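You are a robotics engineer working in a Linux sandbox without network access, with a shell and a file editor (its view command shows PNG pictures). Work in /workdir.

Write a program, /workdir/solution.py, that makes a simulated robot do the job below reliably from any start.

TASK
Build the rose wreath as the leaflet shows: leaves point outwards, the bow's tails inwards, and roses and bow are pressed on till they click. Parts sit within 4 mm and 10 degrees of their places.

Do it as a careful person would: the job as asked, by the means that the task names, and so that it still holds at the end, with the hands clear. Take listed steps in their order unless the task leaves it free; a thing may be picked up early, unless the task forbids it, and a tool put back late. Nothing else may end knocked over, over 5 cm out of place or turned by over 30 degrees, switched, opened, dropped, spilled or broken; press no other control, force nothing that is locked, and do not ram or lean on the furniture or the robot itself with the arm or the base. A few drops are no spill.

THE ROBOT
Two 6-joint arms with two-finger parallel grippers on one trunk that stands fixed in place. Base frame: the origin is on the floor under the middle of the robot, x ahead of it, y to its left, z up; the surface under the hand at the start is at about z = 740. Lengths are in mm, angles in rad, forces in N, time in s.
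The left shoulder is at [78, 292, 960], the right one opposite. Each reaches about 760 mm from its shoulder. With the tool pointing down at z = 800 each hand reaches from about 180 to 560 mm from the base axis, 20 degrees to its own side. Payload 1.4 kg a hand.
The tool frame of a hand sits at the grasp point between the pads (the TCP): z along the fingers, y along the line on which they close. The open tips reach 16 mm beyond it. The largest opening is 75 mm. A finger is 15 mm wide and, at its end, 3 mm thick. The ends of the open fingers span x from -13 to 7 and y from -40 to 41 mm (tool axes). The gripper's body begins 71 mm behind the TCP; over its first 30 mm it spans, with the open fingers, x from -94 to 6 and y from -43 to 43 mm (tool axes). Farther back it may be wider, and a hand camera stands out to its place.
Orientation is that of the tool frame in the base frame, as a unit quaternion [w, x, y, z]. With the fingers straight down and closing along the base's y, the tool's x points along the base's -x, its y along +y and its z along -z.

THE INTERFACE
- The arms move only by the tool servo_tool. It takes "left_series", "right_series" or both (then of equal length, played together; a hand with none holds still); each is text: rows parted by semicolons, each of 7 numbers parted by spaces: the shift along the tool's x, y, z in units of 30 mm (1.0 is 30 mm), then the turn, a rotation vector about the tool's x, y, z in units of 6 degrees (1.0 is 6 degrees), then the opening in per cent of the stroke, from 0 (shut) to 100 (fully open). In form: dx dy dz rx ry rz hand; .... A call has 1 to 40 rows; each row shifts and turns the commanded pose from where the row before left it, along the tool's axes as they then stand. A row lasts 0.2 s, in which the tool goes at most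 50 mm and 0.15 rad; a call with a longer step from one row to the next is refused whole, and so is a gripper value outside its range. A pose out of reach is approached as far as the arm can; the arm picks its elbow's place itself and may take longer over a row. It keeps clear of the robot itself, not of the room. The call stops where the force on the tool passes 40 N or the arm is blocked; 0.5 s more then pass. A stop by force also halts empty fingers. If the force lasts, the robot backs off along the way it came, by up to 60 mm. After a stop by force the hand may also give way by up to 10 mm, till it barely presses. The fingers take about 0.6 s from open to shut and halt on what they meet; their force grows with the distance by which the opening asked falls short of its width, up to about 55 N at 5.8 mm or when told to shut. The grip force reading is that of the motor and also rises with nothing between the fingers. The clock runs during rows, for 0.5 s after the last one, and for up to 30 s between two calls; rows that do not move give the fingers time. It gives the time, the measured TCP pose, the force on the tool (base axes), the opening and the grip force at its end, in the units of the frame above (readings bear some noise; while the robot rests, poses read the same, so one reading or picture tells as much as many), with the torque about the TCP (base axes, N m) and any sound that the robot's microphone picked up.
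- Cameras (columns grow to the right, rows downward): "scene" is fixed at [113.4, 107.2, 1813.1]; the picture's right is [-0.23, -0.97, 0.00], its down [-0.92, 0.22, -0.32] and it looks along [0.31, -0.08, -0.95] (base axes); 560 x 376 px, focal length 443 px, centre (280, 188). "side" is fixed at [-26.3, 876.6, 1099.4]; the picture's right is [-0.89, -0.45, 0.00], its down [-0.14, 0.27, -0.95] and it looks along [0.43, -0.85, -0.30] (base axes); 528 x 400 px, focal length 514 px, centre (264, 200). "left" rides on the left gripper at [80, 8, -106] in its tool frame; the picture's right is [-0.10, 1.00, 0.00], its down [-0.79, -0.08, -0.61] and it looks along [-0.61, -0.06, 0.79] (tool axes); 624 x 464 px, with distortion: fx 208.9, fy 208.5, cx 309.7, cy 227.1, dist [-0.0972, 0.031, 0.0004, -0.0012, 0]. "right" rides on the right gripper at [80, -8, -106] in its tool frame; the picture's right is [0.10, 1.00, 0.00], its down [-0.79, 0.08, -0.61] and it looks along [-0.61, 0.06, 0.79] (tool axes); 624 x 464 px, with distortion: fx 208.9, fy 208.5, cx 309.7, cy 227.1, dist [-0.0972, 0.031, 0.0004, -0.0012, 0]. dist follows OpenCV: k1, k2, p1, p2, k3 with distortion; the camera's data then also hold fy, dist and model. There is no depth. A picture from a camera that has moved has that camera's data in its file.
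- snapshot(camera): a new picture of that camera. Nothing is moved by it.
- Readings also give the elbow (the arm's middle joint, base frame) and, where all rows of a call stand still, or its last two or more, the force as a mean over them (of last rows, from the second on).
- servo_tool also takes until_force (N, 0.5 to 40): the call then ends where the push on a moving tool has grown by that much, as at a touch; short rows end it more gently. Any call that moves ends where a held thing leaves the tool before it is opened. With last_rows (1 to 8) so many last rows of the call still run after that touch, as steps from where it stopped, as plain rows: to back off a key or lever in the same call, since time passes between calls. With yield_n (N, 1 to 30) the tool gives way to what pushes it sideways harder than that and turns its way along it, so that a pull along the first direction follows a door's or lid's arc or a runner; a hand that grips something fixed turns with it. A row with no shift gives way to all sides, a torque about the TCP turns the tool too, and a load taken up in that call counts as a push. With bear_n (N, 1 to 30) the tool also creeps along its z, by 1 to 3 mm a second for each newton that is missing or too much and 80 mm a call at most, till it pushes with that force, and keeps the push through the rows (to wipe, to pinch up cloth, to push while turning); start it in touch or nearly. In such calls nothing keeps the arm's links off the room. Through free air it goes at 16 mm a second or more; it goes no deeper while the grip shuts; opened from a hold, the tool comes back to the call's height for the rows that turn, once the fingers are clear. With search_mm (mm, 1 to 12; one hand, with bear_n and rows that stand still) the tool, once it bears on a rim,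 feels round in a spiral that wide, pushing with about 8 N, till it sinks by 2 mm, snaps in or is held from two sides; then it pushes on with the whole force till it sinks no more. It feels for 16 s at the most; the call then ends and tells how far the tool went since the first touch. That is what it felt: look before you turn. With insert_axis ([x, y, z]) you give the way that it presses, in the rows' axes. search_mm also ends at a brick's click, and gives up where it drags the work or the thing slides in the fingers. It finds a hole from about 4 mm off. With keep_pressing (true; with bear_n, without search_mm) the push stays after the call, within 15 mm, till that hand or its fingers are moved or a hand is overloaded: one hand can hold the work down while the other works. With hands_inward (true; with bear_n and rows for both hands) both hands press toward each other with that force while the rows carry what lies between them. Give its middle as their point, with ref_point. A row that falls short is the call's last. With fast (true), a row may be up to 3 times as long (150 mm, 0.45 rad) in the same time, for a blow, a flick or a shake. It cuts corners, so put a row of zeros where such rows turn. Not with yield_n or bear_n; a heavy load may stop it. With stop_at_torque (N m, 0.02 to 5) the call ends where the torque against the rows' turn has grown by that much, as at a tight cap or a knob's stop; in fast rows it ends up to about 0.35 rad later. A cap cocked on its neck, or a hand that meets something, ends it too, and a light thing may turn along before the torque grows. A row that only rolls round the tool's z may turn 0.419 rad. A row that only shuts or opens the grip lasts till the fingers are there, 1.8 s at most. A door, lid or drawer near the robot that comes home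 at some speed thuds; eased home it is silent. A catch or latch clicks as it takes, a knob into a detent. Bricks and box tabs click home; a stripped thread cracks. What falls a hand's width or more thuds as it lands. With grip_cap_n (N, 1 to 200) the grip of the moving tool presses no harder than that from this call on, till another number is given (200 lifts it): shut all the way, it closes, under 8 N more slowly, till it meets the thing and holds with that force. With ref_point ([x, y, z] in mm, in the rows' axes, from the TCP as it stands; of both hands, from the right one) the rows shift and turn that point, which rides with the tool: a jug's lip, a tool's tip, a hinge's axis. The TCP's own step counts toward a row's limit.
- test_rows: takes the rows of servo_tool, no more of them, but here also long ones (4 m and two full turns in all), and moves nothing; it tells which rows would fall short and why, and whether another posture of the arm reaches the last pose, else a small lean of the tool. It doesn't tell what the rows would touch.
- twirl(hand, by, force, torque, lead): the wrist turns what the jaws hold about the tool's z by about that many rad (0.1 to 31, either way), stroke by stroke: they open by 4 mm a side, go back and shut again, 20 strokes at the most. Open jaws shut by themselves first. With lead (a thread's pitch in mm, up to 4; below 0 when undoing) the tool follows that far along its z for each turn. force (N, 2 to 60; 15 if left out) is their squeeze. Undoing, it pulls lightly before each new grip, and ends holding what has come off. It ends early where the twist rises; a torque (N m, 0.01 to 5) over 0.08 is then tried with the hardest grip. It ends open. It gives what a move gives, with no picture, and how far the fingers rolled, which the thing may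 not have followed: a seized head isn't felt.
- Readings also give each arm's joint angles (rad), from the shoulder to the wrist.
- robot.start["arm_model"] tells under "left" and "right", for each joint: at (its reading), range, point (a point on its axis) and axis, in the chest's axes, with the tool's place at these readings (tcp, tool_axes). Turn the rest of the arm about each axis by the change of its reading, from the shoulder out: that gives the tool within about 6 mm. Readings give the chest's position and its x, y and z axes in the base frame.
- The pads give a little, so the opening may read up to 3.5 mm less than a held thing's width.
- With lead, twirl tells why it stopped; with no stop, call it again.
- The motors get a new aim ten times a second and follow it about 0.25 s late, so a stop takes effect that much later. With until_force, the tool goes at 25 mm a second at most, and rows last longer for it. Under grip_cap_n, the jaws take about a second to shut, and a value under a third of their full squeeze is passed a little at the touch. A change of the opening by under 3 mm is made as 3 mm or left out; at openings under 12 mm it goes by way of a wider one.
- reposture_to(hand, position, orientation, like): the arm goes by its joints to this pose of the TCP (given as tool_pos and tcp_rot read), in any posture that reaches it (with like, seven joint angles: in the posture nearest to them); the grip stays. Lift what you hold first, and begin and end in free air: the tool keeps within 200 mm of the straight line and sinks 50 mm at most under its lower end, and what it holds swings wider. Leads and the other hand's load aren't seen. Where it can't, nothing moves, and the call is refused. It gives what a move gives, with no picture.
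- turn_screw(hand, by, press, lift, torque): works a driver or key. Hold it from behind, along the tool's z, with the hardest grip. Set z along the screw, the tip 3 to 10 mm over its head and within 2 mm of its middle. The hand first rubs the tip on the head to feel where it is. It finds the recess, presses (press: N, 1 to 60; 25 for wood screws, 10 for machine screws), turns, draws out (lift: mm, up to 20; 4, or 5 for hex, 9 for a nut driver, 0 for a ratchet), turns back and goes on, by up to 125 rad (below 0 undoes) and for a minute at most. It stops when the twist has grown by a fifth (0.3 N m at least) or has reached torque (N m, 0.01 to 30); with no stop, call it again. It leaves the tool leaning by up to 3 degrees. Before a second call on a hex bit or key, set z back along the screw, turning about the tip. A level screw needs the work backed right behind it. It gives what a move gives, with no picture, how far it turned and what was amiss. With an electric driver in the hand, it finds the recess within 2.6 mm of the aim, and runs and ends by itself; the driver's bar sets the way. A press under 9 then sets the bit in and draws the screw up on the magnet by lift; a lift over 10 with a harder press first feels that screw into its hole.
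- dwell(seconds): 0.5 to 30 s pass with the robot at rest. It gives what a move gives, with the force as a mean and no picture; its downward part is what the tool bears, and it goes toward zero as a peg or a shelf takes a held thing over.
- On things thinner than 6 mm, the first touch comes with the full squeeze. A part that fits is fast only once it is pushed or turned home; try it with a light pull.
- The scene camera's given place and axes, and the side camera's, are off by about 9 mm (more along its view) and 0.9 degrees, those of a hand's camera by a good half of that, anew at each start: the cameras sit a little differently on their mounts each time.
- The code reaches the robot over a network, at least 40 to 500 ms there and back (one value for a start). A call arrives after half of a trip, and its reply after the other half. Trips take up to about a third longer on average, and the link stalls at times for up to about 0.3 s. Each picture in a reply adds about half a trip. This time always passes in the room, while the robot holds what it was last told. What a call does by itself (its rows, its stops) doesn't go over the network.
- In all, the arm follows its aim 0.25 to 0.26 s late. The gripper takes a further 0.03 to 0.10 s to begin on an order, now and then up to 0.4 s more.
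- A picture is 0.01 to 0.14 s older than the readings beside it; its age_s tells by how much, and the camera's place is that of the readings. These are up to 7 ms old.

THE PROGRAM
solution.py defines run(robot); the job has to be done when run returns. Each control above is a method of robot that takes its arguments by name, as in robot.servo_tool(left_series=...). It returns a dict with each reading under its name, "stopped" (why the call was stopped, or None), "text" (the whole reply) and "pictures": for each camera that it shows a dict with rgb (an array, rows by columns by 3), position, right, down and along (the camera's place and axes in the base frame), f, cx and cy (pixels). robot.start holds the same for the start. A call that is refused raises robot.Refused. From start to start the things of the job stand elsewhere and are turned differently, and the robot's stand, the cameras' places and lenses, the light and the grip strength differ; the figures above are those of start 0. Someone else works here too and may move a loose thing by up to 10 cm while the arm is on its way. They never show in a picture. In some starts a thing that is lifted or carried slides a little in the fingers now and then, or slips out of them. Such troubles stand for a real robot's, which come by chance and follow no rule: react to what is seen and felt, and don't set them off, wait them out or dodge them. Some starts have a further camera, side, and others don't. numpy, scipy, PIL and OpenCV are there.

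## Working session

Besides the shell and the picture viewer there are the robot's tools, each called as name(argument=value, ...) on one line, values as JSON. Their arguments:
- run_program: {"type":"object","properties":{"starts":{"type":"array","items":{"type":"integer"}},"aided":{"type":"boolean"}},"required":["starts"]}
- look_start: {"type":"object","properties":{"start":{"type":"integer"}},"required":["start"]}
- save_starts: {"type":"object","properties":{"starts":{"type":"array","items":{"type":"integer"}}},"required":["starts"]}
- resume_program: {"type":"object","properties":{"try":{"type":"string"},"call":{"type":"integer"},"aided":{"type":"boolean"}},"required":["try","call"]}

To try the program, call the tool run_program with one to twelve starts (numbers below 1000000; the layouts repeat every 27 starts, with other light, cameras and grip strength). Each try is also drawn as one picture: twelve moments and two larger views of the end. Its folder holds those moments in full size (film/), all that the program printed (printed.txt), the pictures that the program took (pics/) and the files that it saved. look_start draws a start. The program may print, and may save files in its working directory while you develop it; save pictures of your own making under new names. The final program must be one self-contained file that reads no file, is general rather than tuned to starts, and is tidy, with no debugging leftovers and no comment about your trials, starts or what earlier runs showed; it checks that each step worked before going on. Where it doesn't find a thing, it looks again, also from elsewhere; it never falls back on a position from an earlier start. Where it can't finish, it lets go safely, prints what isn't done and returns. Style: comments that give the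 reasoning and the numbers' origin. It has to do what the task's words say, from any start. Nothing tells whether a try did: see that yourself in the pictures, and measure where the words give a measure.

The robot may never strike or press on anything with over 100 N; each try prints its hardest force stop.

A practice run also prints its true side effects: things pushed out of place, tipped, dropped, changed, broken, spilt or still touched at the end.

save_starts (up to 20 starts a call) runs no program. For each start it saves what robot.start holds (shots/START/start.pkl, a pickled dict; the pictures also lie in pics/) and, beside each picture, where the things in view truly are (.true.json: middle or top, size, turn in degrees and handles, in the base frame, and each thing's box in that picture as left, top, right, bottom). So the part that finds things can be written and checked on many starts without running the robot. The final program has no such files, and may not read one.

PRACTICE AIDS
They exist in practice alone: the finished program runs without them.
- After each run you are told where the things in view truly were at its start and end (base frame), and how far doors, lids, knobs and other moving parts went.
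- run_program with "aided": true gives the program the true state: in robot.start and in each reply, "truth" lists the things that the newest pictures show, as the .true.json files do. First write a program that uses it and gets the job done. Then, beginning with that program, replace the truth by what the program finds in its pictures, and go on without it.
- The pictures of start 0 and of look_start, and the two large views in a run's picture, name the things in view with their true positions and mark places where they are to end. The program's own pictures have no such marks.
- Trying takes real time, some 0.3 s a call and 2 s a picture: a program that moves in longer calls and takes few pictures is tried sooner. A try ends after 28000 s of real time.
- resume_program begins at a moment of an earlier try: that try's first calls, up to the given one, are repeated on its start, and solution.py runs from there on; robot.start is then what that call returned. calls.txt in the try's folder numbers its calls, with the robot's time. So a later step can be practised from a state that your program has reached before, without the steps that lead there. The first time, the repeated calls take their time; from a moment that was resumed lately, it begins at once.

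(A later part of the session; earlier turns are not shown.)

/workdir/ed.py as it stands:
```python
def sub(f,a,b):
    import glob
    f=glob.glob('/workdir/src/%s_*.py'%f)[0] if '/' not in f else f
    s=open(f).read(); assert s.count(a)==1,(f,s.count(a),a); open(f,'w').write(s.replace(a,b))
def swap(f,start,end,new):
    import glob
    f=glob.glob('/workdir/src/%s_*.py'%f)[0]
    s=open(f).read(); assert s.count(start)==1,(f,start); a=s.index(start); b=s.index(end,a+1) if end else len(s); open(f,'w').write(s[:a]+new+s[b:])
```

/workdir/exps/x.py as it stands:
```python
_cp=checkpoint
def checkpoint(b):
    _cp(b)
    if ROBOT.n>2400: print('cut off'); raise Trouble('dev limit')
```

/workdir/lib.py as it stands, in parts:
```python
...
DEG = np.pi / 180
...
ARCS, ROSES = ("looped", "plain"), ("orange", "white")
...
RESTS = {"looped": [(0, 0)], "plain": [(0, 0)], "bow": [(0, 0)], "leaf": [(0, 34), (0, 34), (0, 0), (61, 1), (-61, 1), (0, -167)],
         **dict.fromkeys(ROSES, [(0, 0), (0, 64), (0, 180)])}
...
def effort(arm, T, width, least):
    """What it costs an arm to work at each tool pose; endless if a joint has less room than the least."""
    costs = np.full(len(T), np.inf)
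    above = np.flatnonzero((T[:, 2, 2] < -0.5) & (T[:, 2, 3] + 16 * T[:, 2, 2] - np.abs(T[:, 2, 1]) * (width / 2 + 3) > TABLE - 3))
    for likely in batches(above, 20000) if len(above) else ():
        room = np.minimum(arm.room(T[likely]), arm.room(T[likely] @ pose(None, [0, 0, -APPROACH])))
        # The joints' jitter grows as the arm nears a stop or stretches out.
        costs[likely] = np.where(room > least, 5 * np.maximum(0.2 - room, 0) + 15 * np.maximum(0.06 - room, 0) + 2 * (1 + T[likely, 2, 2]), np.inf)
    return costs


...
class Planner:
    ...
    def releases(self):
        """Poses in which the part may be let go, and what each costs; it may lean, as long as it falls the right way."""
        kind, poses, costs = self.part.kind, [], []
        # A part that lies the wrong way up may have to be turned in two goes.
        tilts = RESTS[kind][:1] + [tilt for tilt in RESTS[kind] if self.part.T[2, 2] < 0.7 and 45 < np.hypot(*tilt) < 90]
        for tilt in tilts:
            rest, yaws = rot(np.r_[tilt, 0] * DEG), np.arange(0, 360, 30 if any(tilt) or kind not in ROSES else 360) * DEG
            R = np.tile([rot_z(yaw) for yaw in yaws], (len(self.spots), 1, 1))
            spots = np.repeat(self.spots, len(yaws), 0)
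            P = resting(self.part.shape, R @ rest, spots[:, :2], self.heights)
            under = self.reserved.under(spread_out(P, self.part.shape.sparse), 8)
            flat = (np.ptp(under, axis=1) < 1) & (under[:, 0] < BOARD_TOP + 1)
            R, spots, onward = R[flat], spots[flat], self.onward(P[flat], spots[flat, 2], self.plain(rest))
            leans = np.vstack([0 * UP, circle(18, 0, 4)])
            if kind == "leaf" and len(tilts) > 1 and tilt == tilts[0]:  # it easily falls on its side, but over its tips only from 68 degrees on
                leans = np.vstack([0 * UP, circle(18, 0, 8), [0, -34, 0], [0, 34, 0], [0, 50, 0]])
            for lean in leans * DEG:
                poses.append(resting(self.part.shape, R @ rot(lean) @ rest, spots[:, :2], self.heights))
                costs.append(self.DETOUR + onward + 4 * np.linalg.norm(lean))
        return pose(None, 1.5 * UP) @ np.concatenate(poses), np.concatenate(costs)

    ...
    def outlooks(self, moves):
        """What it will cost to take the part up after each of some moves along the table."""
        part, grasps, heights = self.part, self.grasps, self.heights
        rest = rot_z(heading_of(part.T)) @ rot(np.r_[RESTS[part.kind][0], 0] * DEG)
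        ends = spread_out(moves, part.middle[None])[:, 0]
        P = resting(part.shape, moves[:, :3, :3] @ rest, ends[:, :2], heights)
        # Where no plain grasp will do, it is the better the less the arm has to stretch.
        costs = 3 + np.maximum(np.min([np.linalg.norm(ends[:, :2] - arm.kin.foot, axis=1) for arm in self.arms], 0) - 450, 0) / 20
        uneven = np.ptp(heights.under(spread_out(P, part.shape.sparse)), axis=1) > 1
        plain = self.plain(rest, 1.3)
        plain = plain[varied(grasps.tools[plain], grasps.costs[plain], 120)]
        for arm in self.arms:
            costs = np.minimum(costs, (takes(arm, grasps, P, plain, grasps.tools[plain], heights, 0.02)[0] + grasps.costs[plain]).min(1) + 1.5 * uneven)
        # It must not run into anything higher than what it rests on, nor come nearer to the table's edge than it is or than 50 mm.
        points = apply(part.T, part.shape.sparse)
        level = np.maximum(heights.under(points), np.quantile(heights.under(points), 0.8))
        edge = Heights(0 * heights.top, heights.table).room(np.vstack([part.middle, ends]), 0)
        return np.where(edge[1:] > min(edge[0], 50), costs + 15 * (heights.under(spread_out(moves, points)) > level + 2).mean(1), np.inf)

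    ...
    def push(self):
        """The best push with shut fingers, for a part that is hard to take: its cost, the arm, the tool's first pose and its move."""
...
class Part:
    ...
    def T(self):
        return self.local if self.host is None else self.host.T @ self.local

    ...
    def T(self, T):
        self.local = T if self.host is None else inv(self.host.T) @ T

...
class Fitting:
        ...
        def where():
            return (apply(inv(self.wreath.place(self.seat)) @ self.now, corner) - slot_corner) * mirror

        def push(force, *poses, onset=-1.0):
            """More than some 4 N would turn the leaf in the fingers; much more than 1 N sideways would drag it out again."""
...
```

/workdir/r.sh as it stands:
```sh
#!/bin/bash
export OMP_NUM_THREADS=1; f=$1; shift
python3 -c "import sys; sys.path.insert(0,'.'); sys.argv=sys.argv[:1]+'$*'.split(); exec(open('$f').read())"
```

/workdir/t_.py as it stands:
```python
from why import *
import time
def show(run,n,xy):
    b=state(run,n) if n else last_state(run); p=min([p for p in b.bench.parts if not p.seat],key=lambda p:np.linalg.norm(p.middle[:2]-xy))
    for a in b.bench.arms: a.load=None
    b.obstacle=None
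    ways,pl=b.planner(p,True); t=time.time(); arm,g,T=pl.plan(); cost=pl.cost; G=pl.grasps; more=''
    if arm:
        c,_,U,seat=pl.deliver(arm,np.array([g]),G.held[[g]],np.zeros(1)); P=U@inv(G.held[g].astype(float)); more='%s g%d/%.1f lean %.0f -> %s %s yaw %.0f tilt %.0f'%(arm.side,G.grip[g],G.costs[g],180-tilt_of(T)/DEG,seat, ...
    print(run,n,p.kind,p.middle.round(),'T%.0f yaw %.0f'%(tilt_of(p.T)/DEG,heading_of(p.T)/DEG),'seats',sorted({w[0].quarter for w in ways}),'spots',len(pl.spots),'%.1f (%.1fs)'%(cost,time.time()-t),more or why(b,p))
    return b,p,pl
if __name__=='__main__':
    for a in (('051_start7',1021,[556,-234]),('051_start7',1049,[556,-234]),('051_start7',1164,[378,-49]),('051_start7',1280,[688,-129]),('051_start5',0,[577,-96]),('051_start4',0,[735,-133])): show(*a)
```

```bash
cd /workdir && cat src/i_wreath.py src/j_fitting.py
```

```text
# ---------------------------------------------------------------- the wreath

# The leaves' tips reach to 133 mm from the ring's middle; more is cleared, as the ring slides while it is built.
WREATH_RADIUS, PLACE_RADIUS = 135.0, 146.0
# The middles of the dovetail (towards the quarter before) and of the socket (towards the next one), on an arc.
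# A joint can be pulled 2 mm apart; they coincide when it is half way.
JOINTS = {way: pose(rot_z(45 * way * DEG), [*polar(RING_MID, 45 * way, 0.5 * way - 6), 0]) for way in (-1, 1)}
JOINT_PLAY = loose([0.4, 0.7, 0.3], [0.01, 0.01, 0.02])


class Seat:
    """Where one part belongs: its quarter of the ring, counted anticlockwise from the loop, and its pose on that arc."""

    def __init__(self, kind, quarter, radius=None, degrees=0.0):
        self.kind, self.quarter, self.degrees, self.part = kind, quarter, degrees, None
        self.access = None  # the arm that filled it, that arm's opening, and its tool's pose from here
        self.local = np.eye(4) if radius is None else pose(rot_z(degrees * DEG), [*polar(radius, degrees), RING_TOP])


def leaflet():
    """The leaflet's steps.  A leaf's x points outwards; so does the bow's, which turns its tails inwards."""
    plain = (1, 2, 3)
    return {"the looped arc": [Seat("looped", 0)],
            "the two side arcs": [Seat("plain", 1), Seat("plain", 3)],
            "the last arc": [Seat("plain", 2)],
            "the five leaves": [Seat("leaf", 0, SLOT_RADIUS, angle) for angle in SLOTS["looped"]]
            + [Seat("leaf", quarter, SLOT_RADIUS) for quarter in plain],
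            "the orange roses": [Seat("orange", quarter, RING_MID, PEGS["plain"][0]) for quarter in plain],
            "the white roses": [Seat("white", quarter, RING_MID, PEGS["plain"][1]) for quarter in plain],
            "the bow": [Seat("bow", 0, RING_MID)]}


def flattened(T):
    return lying([*T[:2, 3], heading_of(T)])


def sharp_edged(points):
    """On a dressed arc, the petals' outline is less exact than the rest."""
    return np.where(points[:, 2] > PEG_TOP + 0.1, 0.3, 1)


def distances(part, places):
    """How near a part comes to each of some places on the table."""
    return np.linalg.norm(apply(part.T, part.shape.sparse)[:, None, :2] - places, axis=2).min(0)


class Wreath:
    """What has been built so far, and where it lies."""

    def __init__(self, bench):
        self.bench, self.steps, self.site = bench, leaflet(), None
        self.seats = sum(self.steps.values(), [])

    @property
    def arcs(self):
        return {seat.quarter: seat.part for seat in self.seats if seat.part and seat.kind in ARCS}

    @property
    def frame(self):
        return self.arcs[0].T if self.arcs else self.site

    def undone(self):
        return [name for name, seats in self.steps.items() if not all(seat.part for seat in seats)]

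    def neighbours(self, quarter):
        return {way: self.arcs[(quarter + way) % 4] for way in (-1, 1) if (quarter + way) % 4 in self.arcs}

    def place(self, seat):
        """A seat's pose; that of an arc follows from its neighbours."""
        if seat.kind not in ARCS and seat.quarter in self.arcs:
            return self.arcs[seat.quarter].T @ seat.local
        options = [arc.T @ JOINTS[-way] @ inv(JOINTS[way]) for way, arc in self.neighbours(seat.quarter).items()]
        options = options or [self.frame @ pose(rot_z(seat.quarter * np.pi / 2))]
        return between(options[0], options[-1], 0.5) @ seat.local

    def holds(self, seat, T):
        """Whether a part with this pose sits in a seat, with some of the allowed 4 mm and 10 degrees to spare."""
        middle, place = pose(None, SHAPES[seat.kind].middle), self.place(seat)
        say("    holds", seat.kind, seat.quarter, (inv(place @ middle) @ T @ middle)[:3, 3], rotvec((inv(place) @ T)[:3, :3]) / DEG)  #DEV
        if seat.kind in ARCS:
            # The looped arc may lie anywhere near the place that was chosen, and an arc can swing by 3 degrees in a joint.
            joints = [gap(T @ JOINTS[way], arc.T @ JOINTS[-way]) for way, arc in self.neighbours(seat.quarter).items()]
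            flat = tilt_of(T) < 3 * DEG and abs((T @ middle)[2, 3] - TABLE - middle[2, 3]) < 3.2
            return flat and gap(T, place)[0] < 12 and all(distance < 3.2 and angle < 5 * DEG for distance, angle in joints)
        distance, angle = gap(T @ middle, place @ middle)
        return distance < 3.2 and (tilt_of(T) if seat.kind in ROSES else angle) < 8 * DEG

    def fill(self, seat, part):
        T = part.T
        seat.part, part.seat, part.host = part, seat, None if seat.kind in ARCS else self.arcs[seat.quarter]
        part.T = flattened(T) if seat.kind in ARCS else T

    def empty(self, seat):
        part, T = seat.part, seat.part.T
        seat.part = part.seat = part.host = None
        part.T = T

    def choose_site(self):
        """A place between the boards, well within both arms' reach, from which few parts have to be cleared away."""
        boards, ground = self.bench.calibration.boards, self.bench.ground
        places = grid(np.arange(350, boards[:, 0].mean() + 70, 6), np.arange(boards[1, 1], boards[0, 1], 6))
        # An arm serves all seats well from up to 440 mm, and not at all from 500 mm.
        stretches = np.sort(np.maximum(cdist(places, [arm.kin.foot for arm in self.bench.arms]) - 430, 0), 1)
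        # A finger at the ring's outside needs 119 mm to a board; an arc that overhangs the table's edge would tip when pressed.
        crowded, overhanging = 119 - Heights(ground.top, True).room(places, TABLE), RING_OUT + 8 - ground.room(places, TABLE)
        costs = stretches @ [0.2, 0.04] + 0.5 * np.maximum(crowded, 0) + np.maximum(overhanging, 0)
        for part in self.bench.parts:
            costs += (part.kind != "looped") * (distances(part, places) < PLACE_RADIUS) * (1 + 2 * part.setbacks)
        self.site = lying([*places[costs.argmin()], 0])

    def fit_ring(self, views, part, T, spread, reaches, expected):
        """Fit a part and the arcs together; gives the part's guess, the arcs' poses and the share of their outline that is found.

        The last camera is taken as exact, so that everything comes out as that arm reckons, whatever its small errors."""
        bench, middle = self.bench, self.frame[:3, 3]
        arcs = {quarter: arc for quarter, arc in self.arcs.items() if arc is not part}
        roses = [seat for seat in self.seats if seat.kind in ROSES and seat.part not in (None, part)]
        views = [view.behind(bench.around(middle, part, *arcs.values(), *(seat.part for seat in roses), radius=240)) for view in views]
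        ring = [(dressed(arc.kind, tuple((seat.kind, seat.degrees) for seat in roses if seat.quarter == quarter)), arc.T) for quarter, arc in arcs.items()]
        # One arc on another makes no edge to go by.
        hiding = ring if part.kind in ARCS else [(seat.part.shape, seat.part.T) for seat in roses]
        guesses = [Guess(part.shape, T, spread, [view.behind(hiding) for view in views], expected=expected)]
        for number, (shape, known) in enumerate(ring):
            others = [view.behind([(part.shape, T)] + ring[:number] + ring[number + 1:]) for view in views]
            guesses.append(Guess(shape, flattened(known), loose([4, 4, 1.5], [0.005, 0.005, 0.04]), others, middle, sharp_edged))
        numbers = {quarter: number + 1 for number, quarter in enumerate(arcs)}
        ties = [(numbers[k], numbers[(k + 1) % 4], JOINTS[1], JOINTS[-1], JOINT_PLAY) for k in numbers if (k + 1) % 4 in numbers]
        fit(guesses, reaches, [loose(2, 0.004)] * (len(views) - 1) + [loose(0.01, 1e-5)], ties)
        share = sum(guess.met.sum() for guess in guesses[1:]) / max(sum(guess.shown.sum() for guess in guesses[1:]), 10) if arcs else 1
        moved = [twist(arc.T, guess.T, arc.middle)[[0, 1, 2]].round(1) for arc, guess in zip(arcs.values(), guesses[1:])]  #DEV
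        say("    measure", (twist(T, guesses[0].T, apply(T, part.shape.middle)) / ([1] * 3 + [DEG] * 3)), guesses[0].met.round(), guesses[0].shown.round(), "ring %.2f" % share, *moved)  #DEV
        mark(guesses[0].views, "measure", (part.kind, guesses[0].T), *[(arc.kind, guess.T) for arc, guess in zip(arcs.values(), guesses[1:])])  #DEV
        return guesses[0], {arc: guess.T for arc, guess in zip(arcs.values(), guesses[1:])}, share

    def shift(self, poses, move=np.eye(4)):
        for arc, T in poses.items():
            arc.T = move @ T

    def measure(self, views, part, T, spread, reaches, expected=None):
        """Measure a part against the ring, and bring the ring up to date, also where it has slid as a whole."""
        best, known = self.fit_ring(views, part, T, spread, reaches, expected), {arc: arc.T for arc in self.arcs.values()}
        if best[2] < 0.5:
            for move in self.slides([view.behind([(part.shape, T)]) for view in views]):
                self.shift(known, move)
                best = max(best, self.fit_ring(views, part, T, spread, ROUGH, expected), key=lambda fitted: fitted[2])
            self.shift(known)
        if best[2] < 0.4:
            raise Trouble("the wreath is not seen")
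        self.shift(best[1])
        return best[0]

    def slides(self, views):
        """Moves that the wreath may have made, going by its colours; these tell little of its turn."""
        middle, best, spread = self.frame[:3, 3], np.zeros((1, 3)), np.array([50, 50, 0.2])
        for blur in (8, 5, 3, 1.5, 0):
            trials = best[RANDOM.integers(len(best), size=1500)] + RANDOM.normal(size=(1500, 3)) * spread
            R = Rotation.from_rotvec(np.outer(trials[:, 2], UP)).as_matrix()
            moves = stack(R, middle - R @ middle + trials * [1, 1, 0])
            scores = sum(cover(seat.part.shape, views, middle, blur)(moves @ seat.part.T) for seat in self.seats if seat.part)
            best, spread = trials[np.argsort(0.2 * np.abs(trials[:, 2]) - scores)[:10]], spread / 2.5
        return [nudge(np.eye(4), np.r_[best[0, :2], 0, 0, 0, best[0, 2] + turn * DEG], middle) for turn in (0, -5, 5, -10, 10)]

    def confirm(self, seat, part, views):
        """Whether some pictures show a part in a seat; the first fit may only serve to find the ring."""
        for _ in range(2):
            guess = self.measure(views, part, self.place(seat), loose(2, 0.06), ROUGH)
            if guess.best_share > 0.35 and self.holds(seat, guess.T):
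                part.T = flattened(guess.T) if part.kind in ARCS else guess.T
                return True
        return False
# ---------------------------------------------------------------- fitting one part

def slip(arm, size):
    """The covariance of a held part's move: it mostly slides between the pads, or turns about the line on which they close."""
    M = freedoms(arm.tool @ pose(None, [0, 0, 8]), apply(arm.tool @ arm.hold, arm.load.shape.middle))
    return M @ loose([size, size / 2, size], np.array([0.03, 0.06, 0.03]) * size) @ M.T


def held_pose(arm, views):
    """The held part's guess; if it is not where it was in the fingers, other poses are tried."""
    shape, expected, best = arm.load.shape, arm.tool @ arm.anchor, None
    for attempt, move in enumerate(RANDOM.multivariate_normal(np.zeros(6), slip(arm, 4.5), 30)):
        T = nudge(expected, move, apply(expected, shape.middle)) if attempt else arm.tool @ arm.hold
        guess = Guess(shape, T, slip(arm, 4 if attempt else 1.5), views, expected=expected)
        fit([guess], ROUGH)
        guess.worth = guess.share * guess.met.sum() * (1 if attempt else 1.25)  # a slip needs clear evidence
        best = max(best or guess, guess, key=lambda each: each.worth)
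        if attempt in (0, 10, 20) and best.best_share > (0.6 if attempt == 0 else 0.5):
            break
    say("    held", attempt, twist(arm.tool @ arm.hold, best.T, apply(best.T, shape.middle)) / ([1] * 3 + [DEG] * 3), best.met.round(), best.shown.round())  #DEV
    mark(views, "held %.2f" % best.share, (arm.load.kind, best.T))  #DEV
    return best


def screened(ways, point, screens):
    """For each direction, whether one of some points stands in the way of seeing a point from there."""
    rays = screens - point
    grazing = np.sqrt(np.maximum((rays ** 2).sum(1) - 4.5 ** 2, 0))  # for a line of sight that passes 4.5 mm beside
    return np.concatenate([(some @ rays.T > grazing).any(1) for some in batches(ways, 300)])


def offsets(count, spacing):
    """Aims for one attempt after another: the middle twice, then a spiral round it."""
    numbers = np.maximum(np.arange(count) - 1, 0)
    return spacing * np.sqrt(numbers)[:, None] * np.c_[np.cos(2.4 * numbers), np.sin(2.4 * numbers), 0 * numbers]


def leaf_tilt(side, share=1.0):
    """A leaf goes in with its blades raised and one side down, so that a corner of its tab leads."""
    return rot_y(-20 * DEG * share) @ rot_x(20 * DEG * share * side)


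class Fitting:
    """Brings a held part into its seat.  The arm can place it to a millimetre or so, which the fits only just allow;
    so both cameras measure it against the ring before each attempt, and its depth afterwards tells whether it went in."""

    def __init__(self, wreath, arm, seat):
        self.wreath, self.bench, self.arm, self.seat = wreath, wreath.bench, arm, seat
        self.part, self.witness = arm.load, None

    @property
    def now(self):
        return self.arm.tool @ self.arm.hold

    def go(self, T, within=None, step=4.0, touching=False):
        self.arm.go(T @ inv(self.arm.hold), within, step, touching)

    def arrive(self, T, points, later, force=0):
        """Carry the part to a pose over its seat, and have the other hand's camera watch some points of it from the side.

        That hand keeps clear of the part's later poses, of the command that presses it, and of the way back."""
        bench, arm, shape = self.bench, self.arm, self.part.shape
        bench.travel(arm, T @ inv(arm.hold))
        tools = np.array(later) @ inv(arm.hold)
        ahead = list(arm.posture(np.array([*tools, tools[-1] @ pose(None, [0, 0, -APPROACH])])))
        ahead.append(ahead[-2] + arm.strain(T[:3, 3], -force * UP))
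        body = shape.sparse[np.linalg.norm(shape.sparse[:, None] - points, axis=2).min(1) > 16]
        screens = np.vstack([apply(T, body), apply(arm.tool, hand_shape(round(arm.width)).sparse)])
        watched, seated = apply(T, points), apply(self.wreath.place(self.seat), points)
        own = unit((arm.tool @ arm.eye)[:3, 3] - seated.mean(0))

        def wish(ways):
            return 2.5 * ((ways @ own) ** 2 + np.abs(ways[:, 2] - 0.5) + 2 * np.mean([screened(ways, point, screens) for point in watched], 0))

        with contextlib.suppress(Trouble):  # one camera will do if it must
            self.witness = bench.stand(np.vstack([seated + 8 * UP, seated + 28 * UP]), wish, [bench.other(arm)], (215, 255, 290, 330, 390), ahead)
        say("   witness", *(np.round(x, 1) for x in (bench.last if self.witness else [])), "own", own)  #DEV
        self.gauge(1.5, ROUGH)
        arm.anchor = arm.hold

    def views(self):
        return [self.bench.snap(arm) for arm in (self.witness, self.arm) if arm]

    def gauge(self, doubt=0.7, reaches=FINE):
        """Measure the ring, and the part in the fingers, where it may have slid from its anchor by so many mm.

        Were the anchor moved each time, the part would creep along whichever way the pictures tell the least of."""
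        arm, views, place = self.arm, self.views(), self.wreath.place(self.seat)
        guess = self.wreath.measure(views, self.part, self.now, slip(arm, doubt), reaches, arm.tool @ arm.anchor)
        if gap(place, self.wreath.place(self.seat))[0] > 20:
            raise Trouble("the wreath has been moved")
        slipped = guess.surprise > 3.5
        if guess.best_share < 0.45:
            T = held_pose(arm, guess.views).T
            slipped = gap(T, guess.T)[0] > 2
            guess = self.wreath.measure(views, self.part, T, slip(arm, 1.5), ROUGH) if slipped else guess
        if guess.best_share < 0.3:
            raise Trouble("the %s is not seen in the fingers" % NAMES[self.part.kind])
        arm.hold = inv(arm.tool) @ guess.T
        say("      off anchor", twist(arm.tool @ arm.anchor, guess.T, guess.pivot) / ([1] * 3 + [DEG] * 3), "%.1f" % guess.surprise, slipped)  #DEV
        if slipped:
            arm.anchor = arm.hold

    def lower(self, target, point, above, below):
        """Sink a point of the part through its place in a pose, from some mm above to some mm below; target gives that pose."""
        arm = self.arm

        def miss():
            """Sideways from the way down, and in height."""
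            way, offset = arm.swoop(apply(self.now, point)), apply(self.now, point) - apply(target(), point)
            return np.linalg.norm(offset - way * offset[2] / way[2]), offset[2]

        def start(height):
            way = arm.swoop(apply(target(), point))
            return shifted(target(), way * height / way[2]) @ inv(arm.hold)

        arm.go(start(above + 1), 1.2, 4)
        self.gauge()
        arm.go(start(above), 0.6, 4, done=lambda: miss()[0] < 0.45 and -0.8 < miss()[1] - above < 2 and arm.near(start(above), 2))
        say("   over %.1f %.1f" % miss())  #DEV
        arm.sink(apply(self.now, point), miss()[1] + below)

    # ---- arcs

    def arc_pose(self, heights, pinned, offset):
        """The pose with its two joints at these heights over their places, one of them exactly over its own."""
        place, neighbours = self.wreath.place(self.seat), self.wreath.neighbours(self.seat.quarter)
        ends = {way: (neighbours[way].T @ JOINTS[-way] if way in neighbours else place @ JOINTS[way])[:3, 3] + heights[way] * UP for way in JOINTS}
        chord, own = unit(ends[1] - ends[-1]), (JOINTS[1] - JOINTS[-1])[:3, 3]
        R = rot_z(np.arctan2(chord[1], chord[0])) @ rot_y(-np.arcsin(chord[2])) @ rot_z(-np.arctan2(own[1], own[0]))
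        return pose(R, ends[pinned] + offset - R @ JOINTS[pinned][:3, 3])

    def join_arc(self):
        """Lower the arc half way into one joint after the other, then right down.  An end that waits is kept clear by a tilt."""
        ways = waiting = list(self.wreath.neighbours(self.seat.quarter))
        joint = lambda way: self.wreath.neighbours(self.seat.quarter)[way].T @ JOINTS[-way]
        height = lambda way: (self.now @ JOINTS[way] - joint(way))[2, 3] - RING_TOP
        place = self.wreath.place(self.seat)
        self.arrive(shifted(place, 28 * UP), np.array([JOINTS[way][:3, 3] + RING_TOP * UP for way in ways]), [place])
        for offset in offsets(5 + 4 * len(ways), 0.6):
            way = waiting[0]
            offset = offset - 0.5 * way * joint(way)[:3, 1]  # the dovetail is chamfered, but the arcs' ends are not
            heights = {way: RING_TOP - 0.5, -way: RING_TOP + (8 if -way in waiting else -8 if -way in ways else -0.5)}
            self.lower(lambda: self.arc_pose(heights, way, offset), JOINTS[way][:3, 3], 2.7, 5.3)
            self.gauge(1.0, ROUGH)
            say("   arc down", way, offset[:2], *[(inv(joint(w)) @ self.now @ JOINTS[w])[:3, 3] for w in ways], self.arm.force)  #DEV
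            if -3.3 < height(way) < -1.6:  # on top of its neighbour it stays higher than this
                self.arm.sink((self.now @ JOINTS[way])[:3, 3], 4)
                self.gauge(1.0, ROUGH)
                say("   arc more", *[(inv(joint(w)) @ self.now @ JOINTS[w])[:3, 3] for w in ways], self.arm.force)  #DEV
            waiting = [each for each in ways if height(each) > -3.3]
            if not waiting:
                return self.go(self.arc_pose({-1: -1, 1: -1}, way, 0), step=2, touching=True)
        raise Trouble("the arc does not go into its joint")

    # ---- leaves

    def plant_leaf(self, side):
        """The tab has only half a millimetre of play.  Tilted, its lowest corner finds the slot from 1.5 mm off,
        slides down into the slot's own corner and sinks by 3 mm; only then is it raised upright."""
        arm, mirror = self.arm, np.array([1, side, 1])
        corner, slot_corner = np.array([-1.2, -2.95 * side, -TAB]), np.array([-1.75, -3.55 * side, 0])

        def at(x, y, z, share=1.0):
            R = leaf_tilt(side, share)
            return self.wreath.place(self.seat) @ pose(R, slot_corner + mirror * [x, y, z] - R @ corner)

        def where():
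            return (apply(inv(self.wreath.place(self.seat)) @ self.now, corner) - slot_corner) * mirror

        def push(force, *poses, onset=-1.0):
            """More than some 4 N would turn the leaf in the fingers; much more than 1 N sideways would drag it out again."""
            path = np.vstack([line(A @ inv(arm.hold), B @ inv(arm.hold), 0.8) for A, B in zip((self.now,) + poses, poses)])
            strain = arm.strain(apply(self.now, corner), self.wreath.place(self.seat)[:3, :3] @ (mirror * force))
            arm.follow(arm.posture(path) + np.outer(ramp(np.arange(1, len(path) + 1) / len(path), onset, onset + 0.5), strain), touching=True)
            self.gauge(1.0, ROUGH)
            say("   leaf", force, where())  #DEV
            return where()

        self.arrive(at(2, 3.6, 18), np.array([[0, 0, -8.0], [0, 0, -2]]), [at(0, 0, -3), at(0, 0, -5, 0.5), at(0, 0, -TAB, 0)])
        for aim in offsets(10, 0.8) + [1.5, 2.1, -0.5]:
            self.lower(lambda: at(*aim), corner, 3, 3)
            x, y, z = where()
            say("   leaf over", aim[:2], where())  #DEV
            for force in (0.45, 0.8, 1.2):
                if -2.6 < z < 0.2 + 2 * (force < 0.5) and -1 < x < 3.8:
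                    x, y, z = push([-0.45, -force, -1.8], at(x - 0.5, y - 1.5, z - 1.5))
            if z < -1.5:
                x, y, z = push([-0.2, -0.2, -2], *(at(x - 0.25 * k, y - 0.25 * k, z - 0.7 * k, 1 - k / 3) for k in (1, 2, 3)))
            for force in (1, 1.5, 2, 2.5):
                if -9 < z < -3:
                    x, y, z = push([0, 0, -force], at(x, y, -TAB - 1, 0), onset=0.5)
            if z < -7:
                return
            self.go(shifted(self.now, (5 - z) * UP))
        raise Trouble("the leaf does not go into its slot")

    # ---- roses and bow

    def press_on(self, T):
        """Set the socket on the peg, where it sinks to a detent 2 mm short of home, and press till it clicks."""
        host = self.wreath.arcs[self.seat.quarter]
        local = inv(host.T) @ T
        at = lambda offset: shifted(host.T @ local, offset)
        height = lambda: (self.now - at(0))[2, 3]
        self.arrive(at(40 * UP), np.array([[0, 0, 3.0]]), [T], 32)  # from this height the hand's own camera still sees the peg
        self.arm.clicked = False
        for offset in offsets(7, 0.8):
            self.lower(lambda: at(offset + 6.5 * UP), np.zeros(3), 3.5, 4.5)
            say("   peg down", offset[:2], (self.now - at(0))[:3, 3], self.arm.force)  #DEV
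            if 4.5 < height() < 6:  # on top of the peg it stays at 7 mm; this may be the socket's mouth
                self.arm.press(self.now[:3, 3], (6,))
                say("   peg pushed", (self.now - at(0))[:3, 3])  #DEV
            if height() <= 4.5:
                self.arm.press(self.now[:3, 3], (8, 14, 20, 26, 32))  # a push fit takes up to 30 N, and the robot stops at 40
            if self.arm.clicked:
                return
        raise Trouble("the %s does not click on" % NAMES[self.part.kind])
```

```bash
cd /workdir && export OMP_NUM_THREADS=1 && cat > tmp/e.py <<'E'
from ed import *
sub('g','''        # A part that lies the wrong way up may have to be turned in two goes.
        tilts = RESTS[kind][:1] + [tilt for tilt in RESTS[kind] if self.part.T[2, 2] < 0.7 and 45 < np.hypot(*tilt) < 90]
''','''        # A part that lies the wrong way up may have to be turned in two goes, or first be brought nearer as it is.
        most = 0 if self.part.T[2, 2] > 0.7 else 90 if self.part.T[2, 2] > -0.7 else 180
        tilts = RESTS[kind][:1] + [tilt for tilt in RESTS[kind] if 45 < np.hypot(*tilt) <= most]
''')
sub('g','''            for lean in leans * DEG:
''','''            if kind in ROSES and tilt == RESTS[kind][1]:  # from about 100 degrees on it would roll on to its head
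                leans = np.vstack([leans, [0, 26, 0]])
            for lean in leans * DEG:
''')
sub('g','''costs.append(self.DETOUR + onward + 4 * np.linalg.norm(lean))''','''costs.append(self.DETOUR + onward + 4 * np.linalg.norm(lean) + 4 * (rest[2, 2] < 0))''')
sub('g','''        costs = 3 + np.maximum(np.min([np.linalg.norm(ends[:, :2] - arm.kin.foot, axis=1) for arm in self.arms], 0) - 450, 0) / 20
''','''        stretch = cdist(np.vstack([part.middle, ends])[:, :2], [arm.kin.foot for arm in self.arms]).min(1)
        costs = 3 + np.maximum(stretch[1:] - 450, 0) / 20
''')
sub('g','''        # It must not run into anything higher than what it rests on, nor come nearer to the table's edge than it is or than 50 mm.
''','''        # It must not run into anything higher than what it rests on, nor get any nearer to the table's edge or to the end of the reach.
''')
sub('g','''        return np.where(edge[1:] > min(edge[0], 50), costs''','''        safe = (edge[1:] > min(edge[0], 50)) & (stretch[1:] < max(stretch[0], 600))
        return np.where(safe, costs''')
sub('g','15 * np.maximum(0.06 - room, 0)','22 * np.maximum(0.08 - room, 0)')
E
./r.sh tmp/e.py; python3 build.py exps/dev.py exps/x.py >/dev/null; cat > tmp/q.py <<'E'
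from t_ import *
for run,n in (('062_start120',1012),('062_start120',1054),('062_start120',1077),('062_start120',1124),('059_start93',1253),('056_start12',1072)):
    b,p,pl=show(run,n,[735,-230]); print(pl.push()[::3])
show('062_start125',[int(f.split('state')[1][:-4]) for f in glob.glob('runs/062_start125/state46*.pkl')][0],[467,-107])
E
./r.sh tmp/q.py; ls runs | grep -E "start(4|31|58|85|112)$"
```

```text
062_start120 1012 white [ 735. -232.  757.] T179 yaw 95 seats [2] spots 14 20.8 (6.2s) right g1/1.1 lean 53 -> None [ 380. -124.  761.] yaw 60 tilt 90
(np.float64(9.548411767743822), array([  4.18, -44.81,   0.  ]))
062_start120 1054 white [ 737. -228.  756.] T180 yaw -24 seats [2] spots 14 22.3 (3.8s) right g1/1.1 lean 53 -> None [ 380. -124.  761.] yaw -120 tilt 90
(np.float64(13.487307453942169), array([-11.04,  33.21,   0.  ]))
062_start120 1077 white [ 757. -219.  757.] T179 yaw 34 seats [2] spots 14 24.8 (4.3s) right g1/1.4 lean 53 -> None [ 380. -124.  761.] yaw 60 tilt 90
(np.float64(20.74337544958074), array([ 13.95, -63.49,   0.  ]))
062_start120 1124 white [ 780. -212.  757.] T180 yaw 121 seats [2] spots 14 inf (0.3s) r g1 4/0/0 
(np.float64(21.28198369612938), array([-4.2 , 64.86,  0.  ]))
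059_start93 1253 white [ 737. -228.  757.] T180 yaw -29 seats [2] spots 14 20.8 (3.4s) right g1/1.1 lean 53 -> None [ 494. -274.  773.] yaw -30 tilt 82
(np.float64(9.675013860332493), array([-10.52, -33.38,   0.  ]))
056_start12 1072 white [ 735. -228.  758.] T177 yaw -153 seats [2] spots 14 21.1 (3.3s) right g1/1.1 lean 50 -> None [ 470. -273.  773.] yaw -30 tilt 82
(np.float64(11.959527292542159), array([-10.85, -43.67,   0.  ]))
062_start125 465 leaf [ 467. -108.  758.] T2 yaw 1 seats [0, 2, 3] spots 15 2.9 (0.4s) left g0/0.1 lean 28 -> 3 [417. 170. 754.] yaw 29 tilt 0
007_start4
049_start4
050_start4
051_start4
055_start4
056_start4
057_start31
059_start85
061_start112
```

```bash
cd /workdir && cat exps/x.py
```

```text
_cp=checkpoint
def checkpoint(b):
    _cp(b)
    if ROBOT.n>2400: print('cut off'); raise Trouble('dev limit')
```

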